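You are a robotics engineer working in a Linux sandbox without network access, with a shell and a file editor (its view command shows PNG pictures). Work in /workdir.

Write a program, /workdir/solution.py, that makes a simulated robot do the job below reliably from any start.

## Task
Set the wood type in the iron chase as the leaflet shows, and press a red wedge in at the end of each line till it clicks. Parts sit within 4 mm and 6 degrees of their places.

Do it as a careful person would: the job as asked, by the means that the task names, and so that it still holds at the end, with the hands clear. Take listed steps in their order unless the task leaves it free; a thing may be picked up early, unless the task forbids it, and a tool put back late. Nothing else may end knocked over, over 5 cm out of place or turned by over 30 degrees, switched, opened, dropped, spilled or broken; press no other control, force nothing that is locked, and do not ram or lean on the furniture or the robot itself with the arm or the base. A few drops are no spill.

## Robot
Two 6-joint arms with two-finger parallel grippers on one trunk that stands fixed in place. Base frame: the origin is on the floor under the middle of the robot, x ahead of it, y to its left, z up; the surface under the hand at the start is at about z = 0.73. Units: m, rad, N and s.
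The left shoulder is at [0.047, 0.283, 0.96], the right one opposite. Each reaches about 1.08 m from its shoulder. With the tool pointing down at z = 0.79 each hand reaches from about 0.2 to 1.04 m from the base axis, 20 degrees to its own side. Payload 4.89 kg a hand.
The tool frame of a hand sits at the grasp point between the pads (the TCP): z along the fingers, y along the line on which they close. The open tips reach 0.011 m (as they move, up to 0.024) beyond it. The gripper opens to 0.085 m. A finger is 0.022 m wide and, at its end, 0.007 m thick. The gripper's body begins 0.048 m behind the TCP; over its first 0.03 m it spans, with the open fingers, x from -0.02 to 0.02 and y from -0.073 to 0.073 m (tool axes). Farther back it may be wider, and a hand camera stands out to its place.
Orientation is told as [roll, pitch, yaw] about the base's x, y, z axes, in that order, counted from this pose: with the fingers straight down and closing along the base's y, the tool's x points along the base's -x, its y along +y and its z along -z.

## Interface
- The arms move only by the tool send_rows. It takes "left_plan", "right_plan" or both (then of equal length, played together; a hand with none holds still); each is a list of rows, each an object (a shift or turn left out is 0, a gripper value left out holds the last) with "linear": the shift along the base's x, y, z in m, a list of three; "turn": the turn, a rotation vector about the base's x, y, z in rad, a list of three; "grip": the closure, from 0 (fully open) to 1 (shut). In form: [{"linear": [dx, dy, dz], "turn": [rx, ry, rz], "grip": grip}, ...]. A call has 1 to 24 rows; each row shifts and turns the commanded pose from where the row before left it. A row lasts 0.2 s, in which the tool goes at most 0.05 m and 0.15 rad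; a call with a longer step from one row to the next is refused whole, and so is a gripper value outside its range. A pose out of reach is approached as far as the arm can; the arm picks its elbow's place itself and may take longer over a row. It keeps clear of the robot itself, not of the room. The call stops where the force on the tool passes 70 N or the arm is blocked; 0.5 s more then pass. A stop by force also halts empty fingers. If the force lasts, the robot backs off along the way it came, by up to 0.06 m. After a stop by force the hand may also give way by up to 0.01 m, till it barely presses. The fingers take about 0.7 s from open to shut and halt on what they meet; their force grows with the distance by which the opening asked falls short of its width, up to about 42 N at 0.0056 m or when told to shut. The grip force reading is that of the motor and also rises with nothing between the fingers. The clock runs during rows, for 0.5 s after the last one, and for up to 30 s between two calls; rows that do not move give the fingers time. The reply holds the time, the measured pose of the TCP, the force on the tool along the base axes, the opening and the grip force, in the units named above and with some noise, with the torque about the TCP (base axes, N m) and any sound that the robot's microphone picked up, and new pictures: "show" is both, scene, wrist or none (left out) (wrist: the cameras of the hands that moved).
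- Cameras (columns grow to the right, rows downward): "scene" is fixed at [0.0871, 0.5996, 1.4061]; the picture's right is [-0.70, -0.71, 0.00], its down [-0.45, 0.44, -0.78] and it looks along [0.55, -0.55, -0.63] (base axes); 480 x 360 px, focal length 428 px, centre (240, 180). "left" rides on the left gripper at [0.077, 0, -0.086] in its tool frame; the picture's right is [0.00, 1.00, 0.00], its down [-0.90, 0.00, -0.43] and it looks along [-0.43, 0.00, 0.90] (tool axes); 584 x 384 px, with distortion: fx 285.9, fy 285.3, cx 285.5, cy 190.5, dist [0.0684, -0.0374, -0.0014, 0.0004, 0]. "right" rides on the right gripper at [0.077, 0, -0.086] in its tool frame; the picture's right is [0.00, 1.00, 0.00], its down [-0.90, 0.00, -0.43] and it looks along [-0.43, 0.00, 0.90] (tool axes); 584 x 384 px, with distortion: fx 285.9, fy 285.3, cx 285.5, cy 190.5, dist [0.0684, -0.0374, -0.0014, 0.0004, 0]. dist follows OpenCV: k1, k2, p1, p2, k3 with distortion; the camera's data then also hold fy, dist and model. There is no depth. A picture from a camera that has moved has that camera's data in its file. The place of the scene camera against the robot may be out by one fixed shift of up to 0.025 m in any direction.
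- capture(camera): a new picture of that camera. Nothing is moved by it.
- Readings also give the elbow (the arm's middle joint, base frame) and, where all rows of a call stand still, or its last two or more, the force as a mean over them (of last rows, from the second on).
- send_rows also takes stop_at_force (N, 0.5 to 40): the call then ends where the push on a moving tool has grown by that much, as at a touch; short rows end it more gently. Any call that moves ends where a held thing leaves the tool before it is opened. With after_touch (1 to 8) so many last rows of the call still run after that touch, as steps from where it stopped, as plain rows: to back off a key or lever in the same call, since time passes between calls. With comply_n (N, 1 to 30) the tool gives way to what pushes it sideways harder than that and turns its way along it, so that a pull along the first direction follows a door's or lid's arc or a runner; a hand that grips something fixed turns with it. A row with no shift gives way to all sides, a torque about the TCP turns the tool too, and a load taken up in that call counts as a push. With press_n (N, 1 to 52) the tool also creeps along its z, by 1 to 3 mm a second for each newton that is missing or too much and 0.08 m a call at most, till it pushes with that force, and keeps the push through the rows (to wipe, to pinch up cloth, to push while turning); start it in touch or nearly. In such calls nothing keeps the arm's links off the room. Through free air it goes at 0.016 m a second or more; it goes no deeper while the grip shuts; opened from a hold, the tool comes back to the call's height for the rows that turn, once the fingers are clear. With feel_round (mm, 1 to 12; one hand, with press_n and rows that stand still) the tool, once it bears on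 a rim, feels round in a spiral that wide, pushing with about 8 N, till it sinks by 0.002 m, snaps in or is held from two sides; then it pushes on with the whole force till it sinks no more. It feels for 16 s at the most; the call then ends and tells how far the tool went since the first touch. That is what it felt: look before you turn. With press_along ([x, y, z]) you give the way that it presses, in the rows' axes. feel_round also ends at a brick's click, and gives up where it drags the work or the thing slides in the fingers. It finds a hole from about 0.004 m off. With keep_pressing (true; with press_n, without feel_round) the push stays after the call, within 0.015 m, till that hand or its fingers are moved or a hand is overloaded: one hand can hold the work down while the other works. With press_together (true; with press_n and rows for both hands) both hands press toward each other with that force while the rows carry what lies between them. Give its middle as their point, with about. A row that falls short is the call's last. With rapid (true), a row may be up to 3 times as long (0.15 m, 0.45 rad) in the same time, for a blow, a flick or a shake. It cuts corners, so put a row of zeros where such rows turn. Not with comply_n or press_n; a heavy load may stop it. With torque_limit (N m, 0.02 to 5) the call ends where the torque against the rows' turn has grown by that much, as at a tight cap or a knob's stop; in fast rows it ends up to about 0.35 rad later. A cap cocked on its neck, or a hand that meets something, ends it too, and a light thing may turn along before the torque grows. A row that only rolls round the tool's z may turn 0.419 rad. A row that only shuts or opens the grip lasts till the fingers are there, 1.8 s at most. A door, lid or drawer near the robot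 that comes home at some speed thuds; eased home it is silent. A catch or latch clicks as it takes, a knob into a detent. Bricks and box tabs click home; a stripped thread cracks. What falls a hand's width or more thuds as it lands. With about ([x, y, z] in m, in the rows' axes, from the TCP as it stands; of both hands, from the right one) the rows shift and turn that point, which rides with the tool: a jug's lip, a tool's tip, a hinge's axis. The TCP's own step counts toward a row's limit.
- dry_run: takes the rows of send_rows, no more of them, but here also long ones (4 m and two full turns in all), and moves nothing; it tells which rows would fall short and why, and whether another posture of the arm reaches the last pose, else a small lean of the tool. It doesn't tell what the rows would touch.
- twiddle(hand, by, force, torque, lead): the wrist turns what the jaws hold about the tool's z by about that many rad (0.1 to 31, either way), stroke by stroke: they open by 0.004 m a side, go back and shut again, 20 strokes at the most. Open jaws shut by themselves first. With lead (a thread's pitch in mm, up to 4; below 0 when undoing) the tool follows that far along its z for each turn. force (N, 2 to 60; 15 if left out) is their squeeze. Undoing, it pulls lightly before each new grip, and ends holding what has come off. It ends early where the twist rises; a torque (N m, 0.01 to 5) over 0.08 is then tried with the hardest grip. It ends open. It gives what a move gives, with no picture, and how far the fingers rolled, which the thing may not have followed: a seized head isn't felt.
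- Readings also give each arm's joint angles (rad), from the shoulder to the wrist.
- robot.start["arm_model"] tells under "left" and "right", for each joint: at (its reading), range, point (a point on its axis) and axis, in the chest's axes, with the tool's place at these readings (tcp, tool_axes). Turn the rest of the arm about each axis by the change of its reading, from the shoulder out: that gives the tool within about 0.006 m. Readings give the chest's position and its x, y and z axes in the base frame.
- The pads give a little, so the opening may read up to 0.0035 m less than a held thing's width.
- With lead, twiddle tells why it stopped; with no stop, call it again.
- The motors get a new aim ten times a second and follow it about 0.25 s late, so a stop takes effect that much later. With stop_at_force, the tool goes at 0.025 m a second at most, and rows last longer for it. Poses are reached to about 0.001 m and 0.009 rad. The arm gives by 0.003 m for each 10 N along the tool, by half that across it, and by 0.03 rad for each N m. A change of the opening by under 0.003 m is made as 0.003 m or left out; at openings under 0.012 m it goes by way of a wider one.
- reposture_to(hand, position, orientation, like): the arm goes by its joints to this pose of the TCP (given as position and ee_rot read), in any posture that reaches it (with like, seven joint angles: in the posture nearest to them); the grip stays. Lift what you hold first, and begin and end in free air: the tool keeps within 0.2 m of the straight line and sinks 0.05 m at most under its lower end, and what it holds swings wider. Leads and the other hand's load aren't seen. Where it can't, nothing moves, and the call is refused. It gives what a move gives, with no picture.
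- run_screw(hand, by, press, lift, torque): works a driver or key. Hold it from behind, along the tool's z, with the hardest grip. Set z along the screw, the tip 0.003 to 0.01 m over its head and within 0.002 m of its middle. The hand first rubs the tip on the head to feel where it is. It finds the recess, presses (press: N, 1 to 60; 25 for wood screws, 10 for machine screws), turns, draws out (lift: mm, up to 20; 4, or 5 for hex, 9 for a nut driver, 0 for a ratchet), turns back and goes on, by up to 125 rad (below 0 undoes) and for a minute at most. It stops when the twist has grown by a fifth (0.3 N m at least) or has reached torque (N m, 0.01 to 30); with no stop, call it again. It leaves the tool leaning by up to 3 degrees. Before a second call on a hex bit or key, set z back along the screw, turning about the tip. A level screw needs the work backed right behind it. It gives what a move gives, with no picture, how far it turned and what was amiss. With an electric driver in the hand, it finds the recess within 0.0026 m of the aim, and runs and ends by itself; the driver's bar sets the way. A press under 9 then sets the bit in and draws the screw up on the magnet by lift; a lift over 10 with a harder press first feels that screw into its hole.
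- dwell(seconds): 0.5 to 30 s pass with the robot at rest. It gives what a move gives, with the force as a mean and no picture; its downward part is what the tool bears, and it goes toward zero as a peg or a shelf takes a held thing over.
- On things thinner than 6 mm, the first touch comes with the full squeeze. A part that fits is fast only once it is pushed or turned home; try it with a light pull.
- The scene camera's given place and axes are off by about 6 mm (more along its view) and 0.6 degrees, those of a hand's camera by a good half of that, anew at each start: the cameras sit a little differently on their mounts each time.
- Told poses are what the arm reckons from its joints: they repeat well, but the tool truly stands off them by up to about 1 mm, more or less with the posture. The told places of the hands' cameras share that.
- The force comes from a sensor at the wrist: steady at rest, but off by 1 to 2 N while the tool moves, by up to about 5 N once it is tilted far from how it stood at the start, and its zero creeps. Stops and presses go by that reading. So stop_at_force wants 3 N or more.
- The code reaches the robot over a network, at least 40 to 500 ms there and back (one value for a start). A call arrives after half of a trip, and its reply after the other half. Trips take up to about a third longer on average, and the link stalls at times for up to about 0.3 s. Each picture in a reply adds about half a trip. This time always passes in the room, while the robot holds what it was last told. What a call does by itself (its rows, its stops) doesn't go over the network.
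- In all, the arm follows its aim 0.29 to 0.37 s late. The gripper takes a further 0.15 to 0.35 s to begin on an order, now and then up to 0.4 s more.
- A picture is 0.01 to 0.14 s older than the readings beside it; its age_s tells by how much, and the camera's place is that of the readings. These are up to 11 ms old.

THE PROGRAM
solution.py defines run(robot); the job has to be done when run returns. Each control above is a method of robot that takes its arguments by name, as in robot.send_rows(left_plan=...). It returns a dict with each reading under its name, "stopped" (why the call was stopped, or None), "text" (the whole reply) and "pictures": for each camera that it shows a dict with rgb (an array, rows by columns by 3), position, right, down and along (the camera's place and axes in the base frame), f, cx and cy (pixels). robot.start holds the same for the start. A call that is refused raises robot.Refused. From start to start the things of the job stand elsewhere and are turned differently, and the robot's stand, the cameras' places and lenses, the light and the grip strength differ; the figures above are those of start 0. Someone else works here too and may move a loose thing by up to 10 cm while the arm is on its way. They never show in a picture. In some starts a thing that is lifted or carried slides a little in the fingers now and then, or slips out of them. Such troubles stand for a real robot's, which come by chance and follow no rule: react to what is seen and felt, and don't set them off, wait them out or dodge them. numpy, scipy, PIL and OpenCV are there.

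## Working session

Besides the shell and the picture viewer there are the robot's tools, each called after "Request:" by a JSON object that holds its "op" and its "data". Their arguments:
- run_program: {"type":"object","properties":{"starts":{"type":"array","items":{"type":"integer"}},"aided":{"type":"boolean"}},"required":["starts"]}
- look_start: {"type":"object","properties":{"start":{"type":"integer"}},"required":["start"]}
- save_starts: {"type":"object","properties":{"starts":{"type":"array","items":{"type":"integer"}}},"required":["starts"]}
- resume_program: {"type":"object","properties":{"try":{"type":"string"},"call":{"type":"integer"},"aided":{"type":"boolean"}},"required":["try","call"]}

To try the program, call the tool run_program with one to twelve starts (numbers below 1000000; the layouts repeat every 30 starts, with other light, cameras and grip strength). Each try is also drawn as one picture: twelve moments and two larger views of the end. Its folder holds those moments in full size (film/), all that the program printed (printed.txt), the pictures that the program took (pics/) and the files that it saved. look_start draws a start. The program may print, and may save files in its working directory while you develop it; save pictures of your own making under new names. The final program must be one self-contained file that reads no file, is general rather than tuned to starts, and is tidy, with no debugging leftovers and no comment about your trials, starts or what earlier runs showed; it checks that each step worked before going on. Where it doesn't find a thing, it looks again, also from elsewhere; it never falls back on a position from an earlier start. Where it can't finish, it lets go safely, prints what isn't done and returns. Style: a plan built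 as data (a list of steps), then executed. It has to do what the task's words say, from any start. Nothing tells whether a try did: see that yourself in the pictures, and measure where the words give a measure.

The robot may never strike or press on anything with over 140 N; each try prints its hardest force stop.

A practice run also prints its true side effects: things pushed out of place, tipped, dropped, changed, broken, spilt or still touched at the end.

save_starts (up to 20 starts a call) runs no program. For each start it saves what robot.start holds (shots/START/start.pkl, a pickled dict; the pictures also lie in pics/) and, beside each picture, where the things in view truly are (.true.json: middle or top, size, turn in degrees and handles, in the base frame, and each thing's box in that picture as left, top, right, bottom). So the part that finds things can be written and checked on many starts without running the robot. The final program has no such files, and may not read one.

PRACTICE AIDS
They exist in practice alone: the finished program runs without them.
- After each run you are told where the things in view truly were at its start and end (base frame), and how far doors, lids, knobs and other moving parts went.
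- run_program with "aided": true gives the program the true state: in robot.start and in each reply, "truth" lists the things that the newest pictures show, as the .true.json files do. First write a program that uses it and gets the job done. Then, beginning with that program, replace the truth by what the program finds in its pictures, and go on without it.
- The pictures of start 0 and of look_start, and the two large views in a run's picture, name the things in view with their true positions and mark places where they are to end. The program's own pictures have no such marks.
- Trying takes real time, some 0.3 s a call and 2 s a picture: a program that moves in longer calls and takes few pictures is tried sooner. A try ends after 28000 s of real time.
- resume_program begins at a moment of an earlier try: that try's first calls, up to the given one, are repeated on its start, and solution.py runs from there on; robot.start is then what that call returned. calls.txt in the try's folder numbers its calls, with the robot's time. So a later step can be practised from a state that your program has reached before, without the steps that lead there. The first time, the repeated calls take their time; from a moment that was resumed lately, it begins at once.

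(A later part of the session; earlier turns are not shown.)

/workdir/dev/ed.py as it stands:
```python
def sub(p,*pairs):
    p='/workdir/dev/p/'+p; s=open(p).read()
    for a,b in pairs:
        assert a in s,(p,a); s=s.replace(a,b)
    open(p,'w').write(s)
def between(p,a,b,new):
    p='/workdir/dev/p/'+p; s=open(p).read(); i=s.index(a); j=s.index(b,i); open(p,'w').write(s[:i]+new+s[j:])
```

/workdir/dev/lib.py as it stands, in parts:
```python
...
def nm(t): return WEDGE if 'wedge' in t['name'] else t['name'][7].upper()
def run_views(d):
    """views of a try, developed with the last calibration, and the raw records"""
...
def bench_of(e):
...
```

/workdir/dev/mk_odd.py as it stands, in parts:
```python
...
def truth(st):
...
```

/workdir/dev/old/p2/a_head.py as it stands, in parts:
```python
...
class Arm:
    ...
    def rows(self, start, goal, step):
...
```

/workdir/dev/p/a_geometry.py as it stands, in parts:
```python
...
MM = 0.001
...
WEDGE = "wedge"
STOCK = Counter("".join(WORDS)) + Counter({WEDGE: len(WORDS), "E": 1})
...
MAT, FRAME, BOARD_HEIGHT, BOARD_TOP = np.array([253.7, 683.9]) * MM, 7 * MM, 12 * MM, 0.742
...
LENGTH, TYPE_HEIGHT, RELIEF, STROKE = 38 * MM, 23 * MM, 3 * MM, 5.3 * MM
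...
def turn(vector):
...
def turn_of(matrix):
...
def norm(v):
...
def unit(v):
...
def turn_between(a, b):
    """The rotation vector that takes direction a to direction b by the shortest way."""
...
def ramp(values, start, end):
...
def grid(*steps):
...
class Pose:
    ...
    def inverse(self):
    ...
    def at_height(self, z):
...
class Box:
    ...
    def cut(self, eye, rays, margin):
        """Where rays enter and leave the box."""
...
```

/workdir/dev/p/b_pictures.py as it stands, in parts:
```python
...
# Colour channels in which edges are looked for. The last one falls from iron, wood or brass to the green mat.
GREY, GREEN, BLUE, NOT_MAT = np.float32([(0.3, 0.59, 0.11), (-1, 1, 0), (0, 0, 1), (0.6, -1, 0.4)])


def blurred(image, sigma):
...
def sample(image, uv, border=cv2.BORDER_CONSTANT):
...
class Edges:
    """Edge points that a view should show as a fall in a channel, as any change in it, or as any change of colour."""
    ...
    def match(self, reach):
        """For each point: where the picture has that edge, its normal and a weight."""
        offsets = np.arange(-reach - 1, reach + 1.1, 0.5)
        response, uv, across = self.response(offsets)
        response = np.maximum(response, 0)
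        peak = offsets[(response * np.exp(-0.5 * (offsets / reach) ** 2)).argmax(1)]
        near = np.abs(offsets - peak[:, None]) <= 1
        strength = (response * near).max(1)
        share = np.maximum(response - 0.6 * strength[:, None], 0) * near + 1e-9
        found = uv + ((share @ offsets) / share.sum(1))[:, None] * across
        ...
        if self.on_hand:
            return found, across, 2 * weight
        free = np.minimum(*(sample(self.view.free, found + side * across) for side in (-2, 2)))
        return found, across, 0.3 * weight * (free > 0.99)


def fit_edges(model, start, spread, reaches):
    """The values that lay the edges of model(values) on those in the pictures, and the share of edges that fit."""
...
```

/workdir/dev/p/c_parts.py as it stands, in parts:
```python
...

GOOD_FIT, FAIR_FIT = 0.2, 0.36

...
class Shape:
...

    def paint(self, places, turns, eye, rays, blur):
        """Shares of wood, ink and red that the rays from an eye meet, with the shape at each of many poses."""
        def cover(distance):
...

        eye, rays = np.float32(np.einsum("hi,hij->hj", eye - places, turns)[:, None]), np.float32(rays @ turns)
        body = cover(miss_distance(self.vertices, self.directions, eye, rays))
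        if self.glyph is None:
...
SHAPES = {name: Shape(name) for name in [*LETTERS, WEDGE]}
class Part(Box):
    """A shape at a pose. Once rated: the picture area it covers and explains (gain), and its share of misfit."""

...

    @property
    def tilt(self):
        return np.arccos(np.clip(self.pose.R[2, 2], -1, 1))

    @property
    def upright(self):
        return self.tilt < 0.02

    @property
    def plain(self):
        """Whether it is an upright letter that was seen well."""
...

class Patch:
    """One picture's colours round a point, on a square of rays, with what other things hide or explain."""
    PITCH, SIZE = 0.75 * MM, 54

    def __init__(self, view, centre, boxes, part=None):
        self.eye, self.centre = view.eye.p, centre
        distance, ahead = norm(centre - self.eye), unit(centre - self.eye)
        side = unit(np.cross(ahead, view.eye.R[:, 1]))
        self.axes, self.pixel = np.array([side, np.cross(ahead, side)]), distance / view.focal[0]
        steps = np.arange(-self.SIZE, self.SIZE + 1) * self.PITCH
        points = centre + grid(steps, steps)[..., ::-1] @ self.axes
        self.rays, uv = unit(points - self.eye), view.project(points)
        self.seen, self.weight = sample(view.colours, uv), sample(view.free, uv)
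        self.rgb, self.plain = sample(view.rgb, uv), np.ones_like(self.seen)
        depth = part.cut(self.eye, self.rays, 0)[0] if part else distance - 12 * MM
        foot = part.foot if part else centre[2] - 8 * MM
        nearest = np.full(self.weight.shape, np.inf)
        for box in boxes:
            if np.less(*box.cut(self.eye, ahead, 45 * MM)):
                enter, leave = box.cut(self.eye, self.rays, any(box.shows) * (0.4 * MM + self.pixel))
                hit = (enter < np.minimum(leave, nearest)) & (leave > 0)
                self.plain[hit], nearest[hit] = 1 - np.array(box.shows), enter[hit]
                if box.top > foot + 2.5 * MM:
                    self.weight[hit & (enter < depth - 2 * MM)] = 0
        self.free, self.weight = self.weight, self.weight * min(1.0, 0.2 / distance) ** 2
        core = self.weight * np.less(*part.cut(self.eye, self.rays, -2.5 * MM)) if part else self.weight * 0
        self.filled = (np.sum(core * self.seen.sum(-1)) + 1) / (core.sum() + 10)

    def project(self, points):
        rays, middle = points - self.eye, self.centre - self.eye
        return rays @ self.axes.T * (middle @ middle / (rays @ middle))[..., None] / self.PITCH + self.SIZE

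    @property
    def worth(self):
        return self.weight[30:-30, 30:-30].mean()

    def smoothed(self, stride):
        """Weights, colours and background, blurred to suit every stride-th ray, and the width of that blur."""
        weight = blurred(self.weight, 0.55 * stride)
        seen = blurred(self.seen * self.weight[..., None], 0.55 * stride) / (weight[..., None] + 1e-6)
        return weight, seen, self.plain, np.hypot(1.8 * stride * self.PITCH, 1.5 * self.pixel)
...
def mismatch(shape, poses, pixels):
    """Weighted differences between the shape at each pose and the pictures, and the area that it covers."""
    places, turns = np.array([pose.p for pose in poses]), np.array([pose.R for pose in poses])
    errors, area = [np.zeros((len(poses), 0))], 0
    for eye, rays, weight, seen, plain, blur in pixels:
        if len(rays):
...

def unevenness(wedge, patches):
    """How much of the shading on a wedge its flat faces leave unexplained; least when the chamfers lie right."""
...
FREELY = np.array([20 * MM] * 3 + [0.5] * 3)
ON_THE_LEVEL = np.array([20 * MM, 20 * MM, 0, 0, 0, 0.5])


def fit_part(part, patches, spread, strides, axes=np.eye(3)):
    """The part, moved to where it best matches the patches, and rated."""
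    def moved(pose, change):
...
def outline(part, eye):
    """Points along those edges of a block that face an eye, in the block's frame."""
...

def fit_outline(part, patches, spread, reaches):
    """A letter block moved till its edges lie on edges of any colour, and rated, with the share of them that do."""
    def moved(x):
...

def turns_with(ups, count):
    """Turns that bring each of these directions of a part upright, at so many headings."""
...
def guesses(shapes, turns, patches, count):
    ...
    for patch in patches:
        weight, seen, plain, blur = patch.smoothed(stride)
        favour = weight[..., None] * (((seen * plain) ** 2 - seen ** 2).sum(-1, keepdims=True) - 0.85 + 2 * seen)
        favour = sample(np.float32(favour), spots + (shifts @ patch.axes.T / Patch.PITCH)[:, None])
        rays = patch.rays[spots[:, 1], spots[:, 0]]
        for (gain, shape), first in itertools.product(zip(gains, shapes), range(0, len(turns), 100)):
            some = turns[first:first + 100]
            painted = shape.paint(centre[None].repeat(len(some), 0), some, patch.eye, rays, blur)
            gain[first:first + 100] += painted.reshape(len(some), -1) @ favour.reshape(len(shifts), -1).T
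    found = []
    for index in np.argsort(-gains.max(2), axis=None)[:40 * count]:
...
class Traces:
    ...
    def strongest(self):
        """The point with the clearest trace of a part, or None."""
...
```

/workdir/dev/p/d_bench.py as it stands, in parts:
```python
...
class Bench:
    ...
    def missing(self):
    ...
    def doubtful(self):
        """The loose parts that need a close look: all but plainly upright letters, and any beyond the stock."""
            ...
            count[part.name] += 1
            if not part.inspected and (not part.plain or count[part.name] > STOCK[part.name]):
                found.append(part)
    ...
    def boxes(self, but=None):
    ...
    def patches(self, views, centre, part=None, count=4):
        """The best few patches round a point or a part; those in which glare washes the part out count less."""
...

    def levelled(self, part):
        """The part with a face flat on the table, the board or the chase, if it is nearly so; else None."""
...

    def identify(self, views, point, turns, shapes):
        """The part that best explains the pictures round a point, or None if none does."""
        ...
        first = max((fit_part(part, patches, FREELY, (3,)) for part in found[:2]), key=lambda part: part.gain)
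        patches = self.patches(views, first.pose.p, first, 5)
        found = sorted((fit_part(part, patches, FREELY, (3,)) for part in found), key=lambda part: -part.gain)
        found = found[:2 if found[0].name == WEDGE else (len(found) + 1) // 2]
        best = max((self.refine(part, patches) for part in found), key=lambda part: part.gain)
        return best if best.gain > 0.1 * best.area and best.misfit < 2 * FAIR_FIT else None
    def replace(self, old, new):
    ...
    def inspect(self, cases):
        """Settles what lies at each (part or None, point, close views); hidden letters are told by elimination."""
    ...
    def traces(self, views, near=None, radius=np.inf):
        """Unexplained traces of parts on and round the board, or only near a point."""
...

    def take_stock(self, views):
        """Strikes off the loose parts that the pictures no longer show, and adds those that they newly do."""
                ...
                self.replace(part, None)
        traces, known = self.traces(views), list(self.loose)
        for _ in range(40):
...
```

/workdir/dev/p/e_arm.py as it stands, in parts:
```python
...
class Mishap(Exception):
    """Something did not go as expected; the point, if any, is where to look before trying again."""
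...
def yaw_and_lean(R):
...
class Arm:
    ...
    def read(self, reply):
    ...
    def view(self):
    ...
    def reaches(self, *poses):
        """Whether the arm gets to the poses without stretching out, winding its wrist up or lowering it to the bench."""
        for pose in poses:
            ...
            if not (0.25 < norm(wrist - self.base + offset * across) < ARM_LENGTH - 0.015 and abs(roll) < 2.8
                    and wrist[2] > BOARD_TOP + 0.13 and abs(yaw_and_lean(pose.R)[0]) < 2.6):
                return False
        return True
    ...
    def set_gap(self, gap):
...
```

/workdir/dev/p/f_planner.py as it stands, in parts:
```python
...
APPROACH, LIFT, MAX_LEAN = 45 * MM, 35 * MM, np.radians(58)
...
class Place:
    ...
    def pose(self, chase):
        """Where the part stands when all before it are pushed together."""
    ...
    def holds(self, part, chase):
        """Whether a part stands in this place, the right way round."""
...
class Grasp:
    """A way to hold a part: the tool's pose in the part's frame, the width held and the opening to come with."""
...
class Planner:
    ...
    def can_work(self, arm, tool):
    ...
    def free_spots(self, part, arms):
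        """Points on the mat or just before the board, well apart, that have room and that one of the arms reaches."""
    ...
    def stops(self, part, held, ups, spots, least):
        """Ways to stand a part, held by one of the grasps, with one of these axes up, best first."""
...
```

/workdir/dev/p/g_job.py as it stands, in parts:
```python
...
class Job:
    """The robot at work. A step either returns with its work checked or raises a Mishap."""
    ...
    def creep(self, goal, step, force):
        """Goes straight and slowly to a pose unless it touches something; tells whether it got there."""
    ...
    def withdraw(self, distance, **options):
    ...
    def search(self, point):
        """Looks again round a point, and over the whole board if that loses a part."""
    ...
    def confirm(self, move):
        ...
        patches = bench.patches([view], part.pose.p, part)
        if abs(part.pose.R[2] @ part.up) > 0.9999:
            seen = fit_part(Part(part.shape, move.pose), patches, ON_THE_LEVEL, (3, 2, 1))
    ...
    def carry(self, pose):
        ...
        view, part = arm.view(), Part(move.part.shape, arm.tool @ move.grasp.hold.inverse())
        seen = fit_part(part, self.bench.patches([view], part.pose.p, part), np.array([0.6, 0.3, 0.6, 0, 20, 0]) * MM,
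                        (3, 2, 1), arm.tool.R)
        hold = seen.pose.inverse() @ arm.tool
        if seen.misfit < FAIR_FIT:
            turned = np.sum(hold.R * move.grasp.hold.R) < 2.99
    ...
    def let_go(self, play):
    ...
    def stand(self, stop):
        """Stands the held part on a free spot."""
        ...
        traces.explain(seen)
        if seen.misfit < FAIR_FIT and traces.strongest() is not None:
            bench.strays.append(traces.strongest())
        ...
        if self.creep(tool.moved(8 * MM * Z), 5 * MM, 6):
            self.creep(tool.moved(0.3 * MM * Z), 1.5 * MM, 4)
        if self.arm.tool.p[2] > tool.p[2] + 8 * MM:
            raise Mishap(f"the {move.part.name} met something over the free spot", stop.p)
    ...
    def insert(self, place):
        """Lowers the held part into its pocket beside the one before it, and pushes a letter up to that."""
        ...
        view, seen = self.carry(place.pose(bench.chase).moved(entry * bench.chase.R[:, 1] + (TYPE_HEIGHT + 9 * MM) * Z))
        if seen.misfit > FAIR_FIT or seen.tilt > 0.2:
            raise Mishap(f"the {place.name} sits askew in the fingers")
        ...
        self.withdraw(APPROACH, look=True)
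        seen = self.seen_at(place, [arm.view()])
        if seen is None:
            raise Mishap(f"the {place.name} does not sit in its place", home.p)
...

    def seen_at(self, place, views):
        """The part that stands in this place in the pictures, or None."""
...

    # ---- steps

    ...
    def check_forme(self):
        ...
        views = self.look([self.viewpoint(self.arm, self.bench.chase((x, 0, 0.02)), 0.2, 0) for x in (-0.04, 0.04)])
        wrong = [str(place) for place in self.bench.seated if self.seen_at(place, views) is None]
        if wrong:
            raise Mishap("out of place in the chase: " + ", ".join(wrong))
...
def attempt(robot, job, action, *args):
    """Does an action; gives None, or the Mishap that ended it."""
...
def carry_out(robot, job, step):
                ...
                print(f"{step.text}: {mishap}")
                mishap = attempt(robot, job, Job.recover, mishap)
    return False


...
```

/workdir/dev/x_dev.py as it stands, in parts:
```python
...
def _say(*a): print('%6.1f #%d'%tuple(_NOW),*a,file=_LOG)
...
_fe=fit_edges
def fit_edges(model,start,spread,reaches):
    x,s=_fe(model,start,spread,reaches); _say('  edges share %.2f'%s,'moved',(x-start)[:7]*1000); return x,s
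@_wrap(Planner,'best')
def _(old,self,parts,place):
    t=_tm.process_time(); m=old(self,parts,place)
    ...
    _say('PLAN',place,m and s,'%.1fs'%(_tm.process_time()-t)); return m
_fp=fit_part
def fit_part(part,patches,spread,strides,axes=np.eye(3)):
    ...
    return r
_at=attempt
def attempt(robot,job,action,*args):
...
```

```bash
cd /workdir/dev; cat > t_f.py <<'EOF'
from lib import *
rng=np.random.default_rng(0)
for run in sys.argv[1:]:
    V,E=run_views(run); print(run); rows={}
    for i,e in enumerate(E):
        tag=e['tag'].split('/')[0]
        if not e['bench'] or tag not in('confirm','carry','insert'): continue
        b=bench_of(e); v=V[i]; T=Pose(e['p'],e['R'])
        if tag=='confirm':
            part=min(b.loose,key=lambda p:norm(p.pose.p-T((0,0,0.065))))
        elif tag=='carry': part=Part(SHAPES[e['held'][0]],T@Pose(*e['held'][1:]).inverse())
        else:
            nx=next((x for x in E[i+1:] if x['bench']),None); b2=bench_of(nx); new=[k for k in b2.seated if k not in b.seated]
            if not new: continue
            part=b2.seated[new[0]]
        if part.name==WEDGE: continue
        P=b.patches([v],part.pose.p,part)
        if not P: continue
        f=fit_part(part,P,ON_THE_LEVEL,(3,2,1)); o=fit_outline(part,P,ON_THE_LEVEL,(3,2,2))
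        q=Part(part.shape,part.pose.moved(turn(rng.uniform(0,6.28)*Z)@X*0.009,rng.normal()*0.2*Z)); n=fit_outline(q,b.patches([v],q.pose.p,part),ON_THE_LEVEL,(3,2,2))
        rows.setdefault(tag,[]).append(f"{part.name}{'' if part.upright else '*'}{i}:{f.misfit*100:.0f}/{o.crisp*100:.0f}({norm(o.pose.p-f.pose.p)*1000:.1f})/{n.crisp*100:.0f}")
    for t,r in rows.items(): print(' ',t,' '.join(r))
EOF
python3 t_f.py 014_start10 014_start9 014_start13 014_start16 > /tmp/e1.txt & python3 t_f.py 014_start7 014_start24 014_start4 > /tmp/e2.txt; wait; cat /tmp/e1.txt /tmp/e2.txt
```

```text
014_start10
  confirm C33:18/71(0.3)/24 A36:4/82(0.3)/7 R39:7/67(0.6)/20 D42:6/74(0.3)/14 S45:7/77(0.3)/7 C48:7/71(0.4)/19 O51:3/75(0.1)/41 I54:7/75(0.4)/11 N57:4/71(0.1)/20 S*60:13/29(2.3)/38 S71:2/69(0.2)/11 B74:4/71(0.2)/21 O77:5/73(0.4)/11 O80:4/72(0.2)/14 K83:2/68(0.4)/13 S*86:26/34(1.1)/24 S*93:9/62(0.9)/13 S98:2/77(0.3)/20
  carry C34:11/42(0.3)/26 A37:14/70(1.0)/12 R40:15/57(0.3)/25 D43:3/47(0.4)/12 S46:6/56(0.2)/28 C49:12/45(0.6)/18 O52:6/49(0.5)/22 I55:9/52(3.5)/19 N58:21/61(0.2)/23 S61:21/57(0.9)/22 S72:11/53(0.4)/18 B75:11/50(0.2)/19 O78:8/49(0.6)/22 O81:11/44(0.5)/34 K84:14/47(0.5)/21 S94:19/52(0.2)/18 S99:10/38(0.8)/21
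  insert C35:7/68(0.2)/18 A38:8/77(0.6)/19 R41:7/70(0.4)/14 D44:4/73(0.3)/20 S47:4/64(0.6)/23 C50:8/65(0.3)/27 O53:3/72(0.3)/17 I56:3/73(0.3)/18 N59:10/64(0.3)/17 S73:8/61(0.5)/24 B76:5/64(0.2)/12 O79:6/66(0.3)/25 O82:7/73(0.6)/31 K85:5/65(0.3)/30 S100:6/73(0.5)/20
014_start9
014_start7
  confirm C33:5/67(0.5)/34 A36:4/80(0.3)/15 R39:6/69(0.4)/20 D42:5/68(0.3)/18 S45:3/68(0.1)/39 C48:6/50(0.5)/20 C50:3/66(0.5)/18 O53:3/69(0.3)/21 I*56:10/34(2.2)/16 I*60:4/68(0.6)/12 I65:2/82(0.1)/10 N*68:41/72(1.6)/16 N*72:38/77(1.9)/16 N77:4/64(0.2)/7 S80:2/70(0.2)/16 B83:5/63(0.3)/25 O86:3/60(0.2)/21 O89:4/63(0.4)/19 O91:3/70(0.3)/20 K94:3/57(0.4)/10 S97:5/73(0.3)/28
  carry C34:11/40(0.4)/28 A37:13/65(0.9)/17 R40:13/59(0.3)/28 D43:8/42(0.5)/22 S46:8/64(0.3)/24 C49:14/52(1.2)/12 C51:12/46(0.4)/29 O54:9/48(0.5)/13 I61:34/82(1.6)/15 I66:10/46(0.2)/20 N73:6/40(0.4)/8 N78:19/50(0.7)/13 S81:9/48(0.9)/16 B84:13/39(0.3)/28 O87:17/47(0.3)/25 O90:45/52(0.9)/21 O92:12/41(0.5)/19 K95:13/47(0.3)/19 S98:9/51(0.4)/18
  insert C35:8/67(0.2)/17 A38:9/80(0.4)/31 R41:9/71(0.6)/15 D44:8/64(0.2)/19 S47:8/76(1.0)/15 C52:8/68(0.3)/21 O55:6/71(0.4)/26 I67:5/76(0.3)/11 N79:7/70(0.2)/12 S82:7/64(0.3)/16 B85:8/70(0.2)/17 O88:8/55(1.2)/25 O93:5/73(0.6)/15 K96:7/75(0.7)/31 S99:6/70(0.4)/25
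014_start24
  confirm C33:7/59(0.5)/17 A36:4/83(0.3)/27 R39:6/70(0.3)/18 D42:6/69(0.2)/22 S45:4/72(0.3)/11 C48:5/63(0.7)/17 O51:3/67(0.3)/13 I54:6/76(0.2)/44 N57:4/68(0.3)/21 S60:3/71(0.4)/22 S67:4/72(0.4)/17 B70:10/67(0.5)/24 O73:5/69(0.2)/24 O76:7/66(0.2)/21 K79:19/78(0.5)/10 S*82:12/35(1.8)/18 S*87:29/57(3.8)/20 S92:6/75(0.3)/15
  carry C34:9/54(0.4)/11 A37:15/27(3.3)/27 R40:14/55(0.5)/14 D43:4/42(0.6)/18 S46:11/53(0.4)/34 C49:10/47(0.7)/9 O52:7/53(0.5)/17 I55:12/16(5.1)/12 N58:9/49(0.4)/19 S68:6/59(0.3)/33 B71:10/58(0.7)/14 O74:15/47(0.6)/31 O77:7/57(0.6)/18 K80:8/55(0.6)/26 S*83:31/25(2.7)/14 S88:19/65(0.4)/9 S93:8/62(0.2)/19
  insert C35:28/54(0.5)/33 A38:7/81(0.7)/17 R41:9/66(0.6)/16 D44:4/72(0.4)/25 S47:8/76(0.9)/24 C50:7/68(0.6)/24 O53:6/71(0.5)/23 I56:5/76(0.4)/17 N59:6/72(0.4)/17 S69:8/62(0.6)/16 B72:6/67(0.5)/11 O75:9/77(0.9)/17 O78:6/71(0.4)/27 K81:5/67(0.6)/24 S94:5/70(0.5)/18
014_start4
  confirm C30:5/35(0.5)/22 A*33:4/77(0.7)/18 A*38:14/73(1.1)/9 A43:5/83(0.1)/22 R46:4/77(0.2)/17 D49:8/73(0.3)/19 S52:5/79(0.2)/12 C55:18/78(0.3)/19 O58:6/75(0.3)/32 I61:2/84(0.3)/17 N64:3/72(0.1)/19 S67:5/72(0.2)/14 B70:4/66(0.2)/16 O73:5/76(0.3)/16 O76:3/73(0.3)/18 K79:3/71(0.1)/11 S82:4/62(0.3)/14
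  carry C31:5/49(0.6)/10 A*34:6/67(0.2)/13 A39:11/53(0.3)/16 A44:15/73(0.9)/25 R47:10/57(0.6)/26 D50:6/47(0.3)/11 S53:8/52(0.3)/16 C56:9/51(0.4)/19 O59:5/51(0.2)/13 I62:8/52(3.5)/22 N65:12/64(0.3)/19 S68:7/67(0.3)/28 B71:8/46(1.5)/26 O74:23/60(0.2)/19 O77:6/52(0.1)/26 K80:13/51(0.4)/22 S83:15/38(0.8)/24
  insert C32:6/47(0.4)/9 A45:7/77(0.6)/18 R48:6/80(0.4)/14 D51:5/70(0.2)/18 S54:7/72(0.4)/19 C57:5/72(0.4)/35 O60:4/76(0.3)/20 I63:4/75(0.5)/18 N66:5/74(0.2)/45 S69:5/63(0.4)/24 B72:6/74(0.1)/15 O75:7/66(0.5)/27 O78:6/65(0.4)/23 K81:12/66(0.6)/11 S84:8/64(0.4)/24Traceback (most recent call last):
  File "/workdir/dev/t_f.py", line 20, in <module>
    q=Part(part.shape,part.pose.moved(turn(rng.uniform(0,6.28)*Z)@X*0.009,rng.normal()*0.2*Z)); n=fit_outline(q,b.patches([v],q.pose.p,part),ON_THE_LEVEL,(3,2,2))
                                                                                                  ~~~~~~~~~~~^^^^^^^^^^^^^^^^^^^^^^^^^^^^^^^^^^^^^^^^^^^^^^^^^^^^^
  File "/workdir/dev/p/c_parts.py", line 222, in fit_outline
    x, _ = fit_edges(model, np.zeros(np.sum(spread > 0)), spread[spread > 0] / 8, reaches)
           ~~~~~~~~~^^^^^^^^^^^^^^^^^^^^^^^^^^^^^^^^^^^^^^^^^^^^^^^^^^^^^^^^^^^^^^^^^^^^^^
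  File "/workdir/dev/p/b_pictures.py", line 194, in fit_edges
    trust, miss = np.concatenate([match[2] for match in matches]), misses(x)
                  ~~~~~~~~~~~~~~^^^^^^^^^^^^^^^^^^^^^^^^^^^^^^^^^
ValueError: need at least one array to concatenate
```

```bash
cd /workdir/dev; cp -r p old/p_ctx4; cat > /tmp/ed1.py <<'EOF'
import sys; sys.path.insert(0,'/workdir/dev')
from ed import *
sub('c_parts.py',
("GOOD_FIT, FAIR_FIT = 0.2, 0.36","GOOD_FIT, FAIR_FIT, CRISP = 0.2, 0.36, 0.46"),
('''    """A shape at a pose. Once rated: the picture area it covers and explains (gain), and its share of misfit."""''',
'''    """A shape at a pose. A fit notes the picture area that it covers and that it explains (gain), the share of its
    colours that disagree (misfit) and the share of its outline that lies on edges (crisp)."""'''),
('''    @property
    def up(self):''','''    @property
    def shown(self):
        return self.misfit < FAIR_FIT or self.crisp > CRISP

    @property
    def flat(self):
        return self.pose.R[2] @ self.up > 0.9999

    @property
    def up(self):'''))
between('c_parts.py','class Patch:','def unevenness','''class Patch:
    """One picture's colours round a point, on a square of rays.

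    Rays that other things hide have no weight. Known parts underneath are painted in (behind); the colours of all
    other known things go unheeded."""
    PITCH, SIZE = 0.75 * MM, 54

    def __init__(self, view, centre, boxes, part=None):
        self.eye, self.centre = view.eye.p, centre
        distance, ahead = norm(centre - self.eye), unit(centre - self.eye)
        side = unit(np.cross(ahead, view.eye.R[:, 1]))
        self.axes, self.pixel = np.array([side, np.cross(ahead, side)]), distance / view.focal[0]
        steps = np.arange(-self.SIZE, self.SIZE + 1) * self.PITCH
        points = centre + grid(steps, steps)[..., ::-1] @ self.axes
        self.rays, uv = unit(points - self.eye), view.project(points)
        self.rgb, self.seen, self.free = (sample(image, uv) for image in (view.rgb, view.colours, view.free))
        self.heed, self.behind = np.ones_like(self.seen), np.zeros_like(self.seen)
        depth = part.cut(self.eye, self.rays, 0)[0] if part else distance - 12 * MM
        foot = part.foot if part else centre[2] - 8 * MM
        nearest = np.full(self.free.shape, np.inf)
        for box in boxes:
            if np.less(*box.cut(self.eye, ahead, 45 * MM)):
                enter, leave = box.cut(self.eye, self.rays, any(box.shows) * (0.4 * MM + self.pixel))
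                hit = (enter < np.minimum(leave, nearest)) & (leave > 0)
                self.heed[hit], self.behind[hit], nearest[hit] = 1 - np.array(box.shows), 0, enter[hit]
                if box.top > foot + 2.5 * MM:
                    self.free[hit & (enter < depth - 2 * MM)] = 0
                elif isinstance(box, Part) and hit.any():
                    self.behind[hit] = box.shape.paint([box.pose], self.eye, self.rays[hit], 2 * self.pixel)[0]
        self.heed = np.maximum(self.heed, self.behind.sum(-1, keepdims=True))
        self.weight = self.free * min(1.0, 0.2 / distance) ** 2
        core = self.weight * np.less(*part.cut(self.eye, self.rays, -2.5 * MM)) if part else self.weight * 0
        self.filled = (np.sum(core * self.seen.sum(-1)) + 1) / (core.sum() + 10)

    def project(self, points):
        rays, middle = points - self.eye, self.centre - self.eye
        return rays @ self.axes.T * (middle @ middle / (rays @ middle))[..., None] / self.PITCH + self.SIZE

    @property
    def worth(self):
        return self.weight[30:-30, 30:-30].mean()

    def smoothed(self, stride):
        """Weights, colours seen, heeded and behind, blurred to suit every stride-th ray, and the width of that blur."""
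        weight = blurred(self.weight, 0.55 * stride)
        seen = blurred(self.seen * self.weight[..., None], 0.55 * stride) / (weight[..., None] + 1e-6)
        behind = blurred(self.behind, 0.55 * stride) * self.heed
        return weight, seen, self.heed, behind, np.hypot(1.8 * stride * self.PITCH, 1.5 * self.pixel)

    def near(self, part, stride, margin):
        """The eye and the rays that pass near a part, with what smoothed gives for them."""
        *images, blur = self.smoothed(stride)
        rays, weight, *colours = (image[::stride, ::stride] for image in (self.rays, *images))
        use = np.less(*part.cut(self.eye, rays, margin)) & (weight > 0.01)
        weight = weight[use] * (stride * self.PITCH / MM) ** 2
        return self.eye, rays[use], weight, *(image[use] for image in colours), blur


def mismatch(shape, poses, pixels):
    """Weighted differences between the shape at each pose and the pictures, and the area that it covers."""
    errors, area = [np.zeros((len(poses), 0))], 0
    for eye, rays, weight, seen, heed, behind, blur in pixels:
        if len(rays):
            painted = shape.paint(poses, eye, rays, blur)
            cover = painted.sum(-1, keepdims=True)
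            error = painted - cover * seen + (1 - cover) * (behind - heed * seen)
            errors.append((error * np.sqrt(weight)[:, None]).reshape(len(poses), -1))
            area += cover[0, :, 0] @ weight
    return np.concatenate(errors, 1), area


def rate(part, patches, stride=2):
    pixels = [patch.near(part, stride, 2 * MM) for patch in patches]
    errors, part.area = mismatch(part.shape, [part.pose], pixels)
    without = sum(((behind - heed * seen) ** 2).sum(1) @ weight for _, _, weight, seen, heed, behind, _ in pixels)
    part.gain = without - (errors ** 2).sum()
    part.misfit = (errors ** 2).sum() / part.area if part.area > 50 else np.inf
    return part


''')
sub('c_parts.py',
('''    def paint(self, places, turns, eye, rays, blur):''','''    def paint(self, poses, eye, rays, blur):'''),
('''        eye, rays = np.float32(np.einsum("hi,hij->hj", eye - places, turns)[:, None]), np.float32(rays @ turns)
''','''        places, turns = np.array([pose.p for pose in poses]), np.array([pose.R for pose in poses])
        eye, rays = np.float32(np.einsum("hi,hij->hj", eye - places, turns)[:, None]), np.float32(rays @ turns)
'''),
('''        weight, seen, plain, blur = patch.smoothed(stride)
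        favour = weight[..., None] * (((seen * plain) ** 2 - seen ** 2).sum(-1, keepdims=True) - 0.85 + 2 * seen)
''','''        weight, seen, heed, behind, blur = patch.smoothed(stride)
        without = ((behind - heed * seen) ** 2 - seen ** 2).sum(-1, keepdims=True)
        favour = weight[..., None] * (without - 0.85 + 2 * seen)
'''),
('''            some = turns[first:first + 100]
            painted = shape.paint(centre[None].repeat(len(some), 0), some, patch.eye, rays, blur)
            gain[first:first + 100] += painted.reshape(len(some), -1) @ favour.reshape(len(shifts), -1).T
''','''            painted = shape.paint([Pose(centre, R) for R in turns[first:first + 100]], patch.eye, rays, blur)
            gain[first:first + 100] += painted.reshape(len(painted), -1) @ favour.reshape(len(shifts), -1).T
'''))
between('c_parts.py','def fit_outline','def turns_with','''def fit_outline(part, patches, spread, axes=np.eye(3)):
    """A letter block, moved till its edges lie on edges of any colour, and rated."""
    def moved(x):
        change = np.zeros(6)
        change[free] = x
        return part.pose.moved(axes @ change[:3], axes @ change[3:])

    def model(x):
        return [Edges(patch, moved(x)(points)) for patch, points in zip(patches, outlines)]

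    free, outlines = spread > 0, [outline(part, patch.eye) for patch in patches]
    x, _ = fit_edges(model, np.zeros(free.sum()), spread[free] / 8, (4, 3, 2, 2))
    fit, hits, in_sight = rate(Part(part.shape, moved(x)), patches), 0, 10
    for edges in model(x):
        (found, _, weight), uv = edges.match(2), edges.view.project(edges.points[0])
        hits += weight @ ramp(norm(found - uv), 1.2, 0.6) / EDGE_WEIGHT
        in_sight += sample(cv2.erode(edges.view.free, np.ones((5, 5))), uv).sum()
    fit.crisp = hits / in_sight
    return fit


def refit(part, patches, spread, axes=np.eye(3)):
    """A part fitted anew near its pose: by its colours or, where glare spoils them, by its outline."""
    fit = fit_part(part, patches, spread, (3, 2, 1), axes)
    if patches and not fit.shown and part.name != WEDGE:
        return max(fit, fit_outline(part, patches, spread, axes), key=lambda fit: fit.shown)
    return fit


''')
sub('c_parts.py',('''ON_THE_LEVEL = np.array([20 * MM, 20 * MM, 0, 0, 0, 0.5])
''','''ON_THE_LEVEL = np.array([20 * MM, 20 * MM, 0, 0, 0, 0.5])
IN_THE_POCKET = np.array([MM, 20 * MM, 0, 0, 0, 0.01])
IN_THE_FINGERS = np.array([0.6 * MM, 0.3 * MM, 0.6 * MM, 0, 0.02, 0])
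ACROSS_THE_PICTURE = np.array([5 * MM, 5 * MM, 0, 0, 0, 0.02])
'''))
sub('b_pictures.py',("return found, across, 0.3 * weight * (free > 0.99)","return found, across, EDGE_WEIGHT * weight * (free > 0.99)"),
("return found, across, 2 * weight","return found, across, PAD_WEIGHT * weight"),
("GREY, GREEN, BLUE, NOT_MAT = np.float32([(0.3, 0.59, 0.11), (-1, 1, 0), (0, 0, 1), (0.6, -1, 0.4)])\n","GREY, GREEN, BLUE, NOT_MAT = np.float32([(0.3, 0.59, 0.11), (-1, 1, 0), (0, 0, 1), (0.6, -1, 0.4)])\nEDGE_WEIGHT, PAD_WEIGHT = 0.3, 2.0\n"))
between('d_bench.py','    def levelled','    def identify','''    def levelled(self, part, patches):
        """The fit of a part with a face flat on what is under it. Its gain is raised if its outline bears that out."""
        flat = Part(part.shape, part.pose.moved(0, turn_between(part.pose.R @ part.up, Z)))
        tops = [box.top for box in self.boxes() if box.distance(flat.pose.at_height(box.top).p) < 2 * MM]
        drop = min((top - flat.foot for top in tops), key=abs)
        if abs(drop) > 12 * MM:
            return part
        flat = fit_part(Part(part.shape, flat.pose.moved(drop * Z)), patches, ON_THE_LEVEL, (3, 2, 2))
        if part.name != WEDGE:
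            outlined = fit_outline(flat, patches, ON_THE_LEVEL)
            flat = flat if flat.plain or outlined.crisp < CRISP else outlined
            flat.gain += 200 * sum(patch.worth for patch in patches) * ramp(outlined.crisp, CRISP - 0.06, CRISP + 0.06)
        flat.gain += 0.03 * flat.area
        return flat

    def refine(self, part, patches):
        """The best fit near a guess, leaning or flat. A wedge is tried on all four sides."""
        fits = []
        for roll in np.arange(4 if part.name == WEDGE else 1) * np.pi / 2:
            free = fit_part(Part(part.shape, part.pose @ Pose(np.zeros(3), turn(roll * Y))), patches, FREELY, (3, 2, 2))
            fits += [free, self.levelled(free, patches)]
        if part.name == WEDGE:
            for fit in set(fits):
                fit.gain -= 0.08 * fit.area * unevenness(fit, patches)
        return max(fits, key=lambda fit: fit.gain)

''')
sub('d_bench.py',
("            if not part.inspected and (not part.plain or count[part.name] > STOCK[part.name]):","            if not (part.inspected or part.plain) or count[part.name] > STOCK[part.name]:"),
("        patches = self.patches(views, first.pose.p, first, 5)\n","        patches = self.patches(views, first.pose.p, first, 5) or patches\n"))
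EOF
python3 /tmp/ed1.py; cat t_stock.py
```

```text
from lib import *
def desc(p): return f"{p.name[:1]}{np.degrees(p.tilt):.0f}:{p.misfit:.2f}/{p.gain/p.area:.2f}"
def match(p,T):
    t=min(T,key=lambda t:norm(p.pose.p-t['centre'])); d=(p.pose.p-t['centre'])*1000
    if norm(d)>15: return None,''
    s=''
    if nm(t)!=p.name: s+=f' NAME({nm(t)})'
    if abs(np.degrees(p.tilt)-t['tilt'])>3: s+=f' TILT({t["tilt"]})'
    if norm(d)>1.6: s+=f' d{d}'
    if t['tilt']<60:
        e=np.degrees((p.pose.yaw-np.radians(t['yaw'])+np.pi/2)%(np.pi*(2-p.shape.symmetric))-np.pi/2)
        if abs(e)>3: s+=f' YAW{e:.0f}'
    return t,s
if __name__=='__main__':
  for st in map(int,sys.argv[1:]):
    vs,b=load(st); sv=[v for v in vs if v.tag in('survey','overview')]; t0=time.time()
    T=list({tuple(t['centre']):t for v in sv for t in v.truth if 'block' in t['name'] or 'wedge' in t['name']}.values())
    b.take_stock(sv); t1=time.time()
    print(st,len(b.loose),'%.0fs'%(t1-t0),'strays',[b.board.local(p) for p in b.strays],' '.join(desc(p)+match(p,T)[1] for p in b.loose))
    for p in [p for p in b.loose if not p.upright or p.misfit>GOOD_FIT]:
        cl=[v for v in vs if v.tag=='close' and norm(v.project(p.pose.p)-v.centre)<60]
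        if not cl: continue
        b.replace(p,None); t0=time.time()
        q=b.identify(sv+cl,p.pose.p,ANY_WAY,list(SHAPES.values())); b.replace(None,q)
        print('    ',desc(p),'->',q and desc(q)+match(q,T)[1],'%.0fs'%(time.time()-t0))
    for pt in b.strays:
        cl=[v for v in vs if v.tag=='close' and norm(v.project(pt)-v.centre)<60]
        q=b.identify(sv+cl,pt,ANY_WAY,list(SHAPES.values())); b.replace(None,q)
        print('    stray ->',len(cl),q and desc(q)+match(q,T)[1])
    pickle.dump(([(p.name,p.pose.p,p.pose.R,p.misfit) for p in b.loose]),open(f'cal/{st}_parts.pkl','wb'))
```

```bash
cd /workdir/dev; cat > /tmp/ed2.py <<'EOF'
import sys; sys.path.insert(0,'/workdir/dev')
from ed import *
between('c_parts.py','def refit','def turns_with','''def refit(part, patches, spread, axes=np.eye(3)):
    """A part fitted anew near its pose: by its colours or, where glare spoils them or no letter shows, by its outline."""
    fit = fit_part(part, patches, spread, (3, 2, 1), axes)
    if not patches or part.name == WEDGE or fit.shown and fit.tilt < 0.3:
        return fit
    outlined = fit_outline(fit if fit.shown else part, patches, spread, axes)
    return outlined if outlined.crisp > CRISP else fit


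''')
between('d_bench.py','    def take_stock','        traces, known','''    def gone(self, part, views):
        """Whether the pictures show clearly that a loose part is no longer where it was."""
        patches = self.patches(views, part.pose.p, part)
        rated = rate(Part(part.shape, part.pose), patches)
        return (rated.area > 300 and rated.misfit > max(FAIR_FIT, 1.5 * part.misfit)
                and (part.name == WEDGE or not fit_outline(part, patches, IN_THE_FINGERS).shown))

    def seen_in(self, place, views):
        """The fit of a place's part, begun where it should stand."""
        part = Part(SHAPES[place.name], place.pose(self.chase))
        return refit(part, self.patches(views, part.pose.p, self.seated.get(place, part)), IN_THE_POCKET, part.pose.R)

    def take_stock(self, views):
        """Strikes off the loose parts that the pictures no longer show, and adds those that they newly do.

        Traces that fit no part, and points over set letters that look covered, are noted as strays."""
        self.loose = [part for part in self.loose if not self.gone(part, views)]
''')
s=open('/workdir/dev/p/d_bench.py').read()
s+='''        covered = []
        for place, part in self.seated.items():
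            seen = self.seen_in(place, views)
            if seen.plain:
                part.pose = seen.pose
            elif seen.area > 300:
                covered.append((seen.misfit, part.pose.at_height(part.top + TYPE_HEIGHT / 2).p))
        self.strays += [point for _, point in sorted(covered, key=lambda item: -item[0])[:2]]
'''
open('/workdir/dev/p/d_bench.py','w').write(s)
sub('c_parts.py',("IN_THE_POCKET = np.array([MM, 20 * MM, 0, 0, 0, 0.01])","IN_THE_POCKET = np.array([20 * MM, MM, 0, 0, 0, 0.01])"))
sub('e_arm.py',
('''        """Whether the arm gets to the poses without stretching out, winding its wrist up or lowering it to the bench."""''',
'''        """Whether the arm gets to the poses without stretching out, winding its wrist up, lowering it to the bench or
        coming near the other arm at rest."""'''),
('''                    and wrist[2] > BOARD_TOP + 0.13 and abs(yaw_and_lean(pose.R)[0]) < 2.6):''',
'''                    and wrist[2] > BOARD_TOP + 0.13 and abs(yaw_and_lean(pose.R)[0]) < 2.6
                    and norm((np.array([pose.p, hand]) - self.rest.p * (1, -1, 1))[:, :2]).min() > 0.24):'''))
between('g_job.py','        if abs(part.pose.R[2] @ part.up) > 0.9999:','            best = max(','''        freedom = (ON_THE_LEVEL,) if part.flat else (ACROSS_THE_PICTURE, view.eye.R)
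        seen = refit(Part(part.shape, move.pose), patches, *freedom)
        if not seen.shown or norm(seen.pose.p - part.pose.p) > 6 * MM:
            raise Mishap(f"the {part.name} is not where it was", part.pose.p)
        if part.upright and part.name != WEDGE and seen.misfit < FAIR_FIT:
''')
sub('g_job.py',
('''        seen = fit_part(part, self.bench.patches([view], part.pose.p, part), np.array([0.6, 0.3, 0.6, 0, 20, 0]) * MM,
                        (3, 2, 1), arm.tool.R)
        hold = seen.pose.inverse() @ arm.tool
        if seen.misfit < FAIR_FIT:''','''        seen = refit(part, self.bench.patches([view], part.pose.p, part), IN_THE_FINGERS, arm.tool.R)
        hold = seen.pose.inverse() @ arm.tool
        if seen.shown:'''),
("        if seen.misfit < FAIR_FIT and traces.strongest() is not None:","        if seen.shown and traces.strongest() is not None:"),
('''            self.creep(tool.moved(0.3 * MM * Z), 1.5 * MM, 4)
        if self.arm.tool.p[2] > tool.p[2] + 8 * MM:''','''            self.creep(tool.moved(-12 * MM * Z), 1.5 * MM, 4)
        if self.arm.tool.p[2] > tool.p[2] + 14 * MM:
            bench.strays.append(stop.p)'''),
("        if seen.misfit > FAIR_FIT or seen.tilt > 0.2:","        if not seen.shown or seen.tilt > 0.2:"),
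('''        seen = self.seen_at(place, [arm.view()])
        if seen is None:''','''        seen = bench.seen_in(place, [arm.view()])
        if not (seen.shown and place.holds(seen, bench.chase)):'''),
('''        wrong = [str(place) for place in self.bench.seated if self.seen_at(place, views) is None]
''','''        fits = {place: self.bench.seen_in(place, views) for place in self.bench.seated}
        wrong = [str(place) for place, seen in fits.items() if not (seen.shown and place.holds(seen, self.bench.chase))]
'''),
('''                mishap = attempt(robot, job, Job.recover, mishap)
''','''                mishap = attempt(robot, job, Job.recover, mishap)
        attempt(robot, job, Job.put_down)
'''))
between('g_job.py','    def seen_at','    # ---- steps','''    def put_down(self):
        """Lowers what the hand still holds onto whatever is right below, and lets go."""
        if self.held:
            self.arm.move(self.arm.tool.at_height(BOARD_TOP), step=4 * MM, stop_at_force=5)
            self.let_go(8 * MM)
            self.withdraw(APPROACH)

    def put_aside(self):
        """Stands what the hand holds on a free spot."""
        arm, move = self.arm, self.held
        arm.move(arm.tool.moved(LIFT * Z), step=0.012)
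        move.grasp = Grasp(move.grasp.hold, arm.gap, arm.gap + 8 * MM, 0)
        move.part.pose = arm.tool @ move.grasp.hold.inverse()
        spots = [(spot, merit) for spot, merit in self.planner.free_spots(move.part, [arm])
                 if all(norm(spot - point) > 45 * MM for point in self.bench.strays)]
        for stop, _, _ in self.planner.stops(move.part, [(move.grasp, 0)], move.part.up[None], spots, -5 * MM):
            if self.planner.can_work(arm, stop @ move.grasp.hold):
                return self.stand(stop)
        return self.put_down()

    def recover(self, mishap):
        """Frees the hand and looks at where things went wrong."""
        arm, move = self.arm, self.held
        if move:
            arm.set_gap(0)
            lifted = norm(arm.tool.p - (move.pose @ move.grasp.hold).p) > 15 * MM
            if arm.gap > 10 * MM and (lifted or abs(arm.gap - move.grasp.width) < 4.5 * MM):
                self.put_aside()
            else:
                arm.set_gap(move.grasp.opening)
        if arm.tool.p[2] < BOARD_TOP + 0.06:
            self.withdraw(APPROACH)
        if mishap.point is not None and self.bench.chase:
            self.search(mishap.point)
        self.held = None

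''')
EOF
python3 /tmp/ed2.py; python3 - <<'EOF'
s=open('/workdir/dev/x_dev.py').read()
i=s.index('_fp=fit_part'); j=s.index('_at=attempt')
s=s[:i]+'''_fp=refit
def refit(part,patches,spread,axes=np.eye(3)):
    r=_fp(part,patches,spread,axes); f=__import__('sys')._getframe(1); who=f.f_code.co_name
    if f.f_back.f_code.co_name!='take_stock' or (r.area>300 and not r.plain): _say('  '+who,'v%d'%(len(_VIEWS)-1),r.name,'misfit %.2f crisp %.2f area %.0f'%(r.misfit,r.crisp,r.area),'shift',(r.pose.p-part.pose.p)@axes*1000,'turn',np.degrees(turn_of(r.pose.R@part.pose.R.T)@axes))
    return r
'''+s[j:]
s=s.replace("x,s=_fe(model,start,spread,reaches); _say('  edges share %.2f'%s,'moved',(x-start)[:7]*1000); return x,s","x,s=_fe(model,start,spread,reaches)\n    if start.any(): _say('  edges share %.2f'%s,'moved',(x-start)[:7]*1000)\n    return x,s")
open('/workdir/dev/x_dev.py','w').write(s)
EOF
cat > t_g.py <<'EOF'
from lib import *
import mk_odd
# replays the first survey + close looks of a try
for run in sys.argv[1:]:
    V,E=run_views(run); st=int(glob.glob(f'/workdir/runs/{run}*')[0].split('start')[1]); T=mk_odd.truth(st)
    first=min([i for i,e in enumerate(E) if e['tag'].startswith('confirm')]+[len(E)])
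    sv=[i for i in range(first) if E[i]['tag'].startswith('look/survey')][:14]; cl=[i for i in range(first) if 'look_round' in E[i]['tag']]
    b=bench_of(E[cl[0]]); b.loose=[]; t0=time.time(); b.take_stock([V[i] for i in sv]); t1=time.time()
    def aim(e):
        p=e['pic']; a=np.array(p['along']); q=np.array(p['position']); return q+a*(0.742-q[2])/a[2]
    def close(c):
        tri=[cl[k:k+3] for k in range(0,len(cl)-2) if cl[k+2]==cl[k]+2]
        t=min(tri,key=lambda t:max(abs(norm((aim(E[i])-c)[:2])-0.035) for i in t)); return [V[i] for i in t]
    cases=[(p,p.pose.p) for p in b.doubtful()]+[(None,q) for q in b.strays if b.missing() and all(p.distance(q)>8*MM for p in b.parts)]
    b.inspect([(p,q,close(q)) for p,q in cases]); out=[]
    for p in b.loose:
        if p.name==WEDGE: out.append(f'w{np.degrees(p.tilt):.0f}:{p.misfit:.2f}'); continue
        t=min(T,key=lambda t:norm(p.pose.p-t['centre'])); e=norm(p.pose.p-t['centre'])*1000
        if e>1.7 or nm(t)!=p.name or not p.upright or t.get('tilt',0)>3: out.append(f"{p.name}{np.degrees(p.tilt):.0f}({nm(t)}{t.get('tilt',0):.0f}) e{e:.1f} m{p.misfit:.2f} c{p.crisp:.2f}")
    print(run,len(b.loose),len(cases),dict(b.missing()),'%.0f+%.0fs'%(t1-t0,time.time()-t1),' | '.join(out),flush=True)
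EOF
python3 t_g.py 014_start10 014_start13 014_start16 014_start7 012_start0 > /tmp/e1.txt 2>&1 & python3 t_g.py 014_start24 014_start4 014_start9 013_start3 013_start8 > /tmp/e2.txt 2>&1; wait; cat /tmp/e1.txt /tmp/e2.txt
```

```text
014_start10 19 5 {} 24+9s E0(D0) e47.6 m0.06 c0.00 | w0:0.02 | w0:0.05 | w90:0.03 | S45(S44) e0.9 m0.05 c0.00 | S90(S90) e1.5 m0.09 c0.60
014_start13 17 7 {'C': 1, 'N': 1, 'wedge': 1} 25+24s E0(D0) e68.0 m0.08 c0.00 | w0:0.03 | w90:0.01 | S0(N90) e5.7 m0.03 c0.00 | I90(I90) e0.6 m0.13 c0.50
014_start16 19 5 {} 26+14s E0(B0) e47.5 m0.08 c0.00 | w0:0.04 | w0:0.04 | w90:0.03 | C90(C90) e0.6 m0.13 c0.70 | I90(I90) e0.5 m0.11 c0.52
014_start7 19 5 {} 27+13s E0(D0) e68.1 m0.06 c0.00 | w0:0.01 | w0:0.04 | w0:0.04 | N27(N24) e1.5 m0.08 c0.00 | I90(I90) e0.5 m0.17 c0.56
012_start0 19 6 {} 26+15s E0(B0) e47.6 m0.08 c0.00 | w0:0.03 | w0:0.02 | w0:0.03 | N26(N23) e1.0 m0.08 c0.00 | S31(S29) e0.7 m0.05 c0.00
014_start24 19 5 {} 25+7s E0(R0) e67.1 m0.12 c0.00 | w0:0.02 | w0:0.04 | w90:0.01 | S180(S54) e6.7 m0.32 c0.54
014_start4 19 4 {} 26+7s E0(B0) e64.2 m0.07 c0.00 | w0:0.01 | w0:0.02 | w0:0.04 | A90(A90) e0.4 m0.16 c0.82
014_start9 19 3 {} 26+4s E0(S0) e49.9 m0.06 c0.00 | R0(R0) e1.7 m0.12 c0.00 | w0:0.02 | w0:0.05 | w0:0.05
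013_start3 19 4 {} 26+7s E0(D0) e79.3 m0.13 c0.00 | w0:0.03 | w0:0.04 | w0:0.03 | N37(N35) e1.5 m0.15 c0.00
013_start8 19 3 {} 28+4s E0(D0) e41.9 m0.11 c0.00 | w0:0.02 | w0:0.03 | w0:0.04
```

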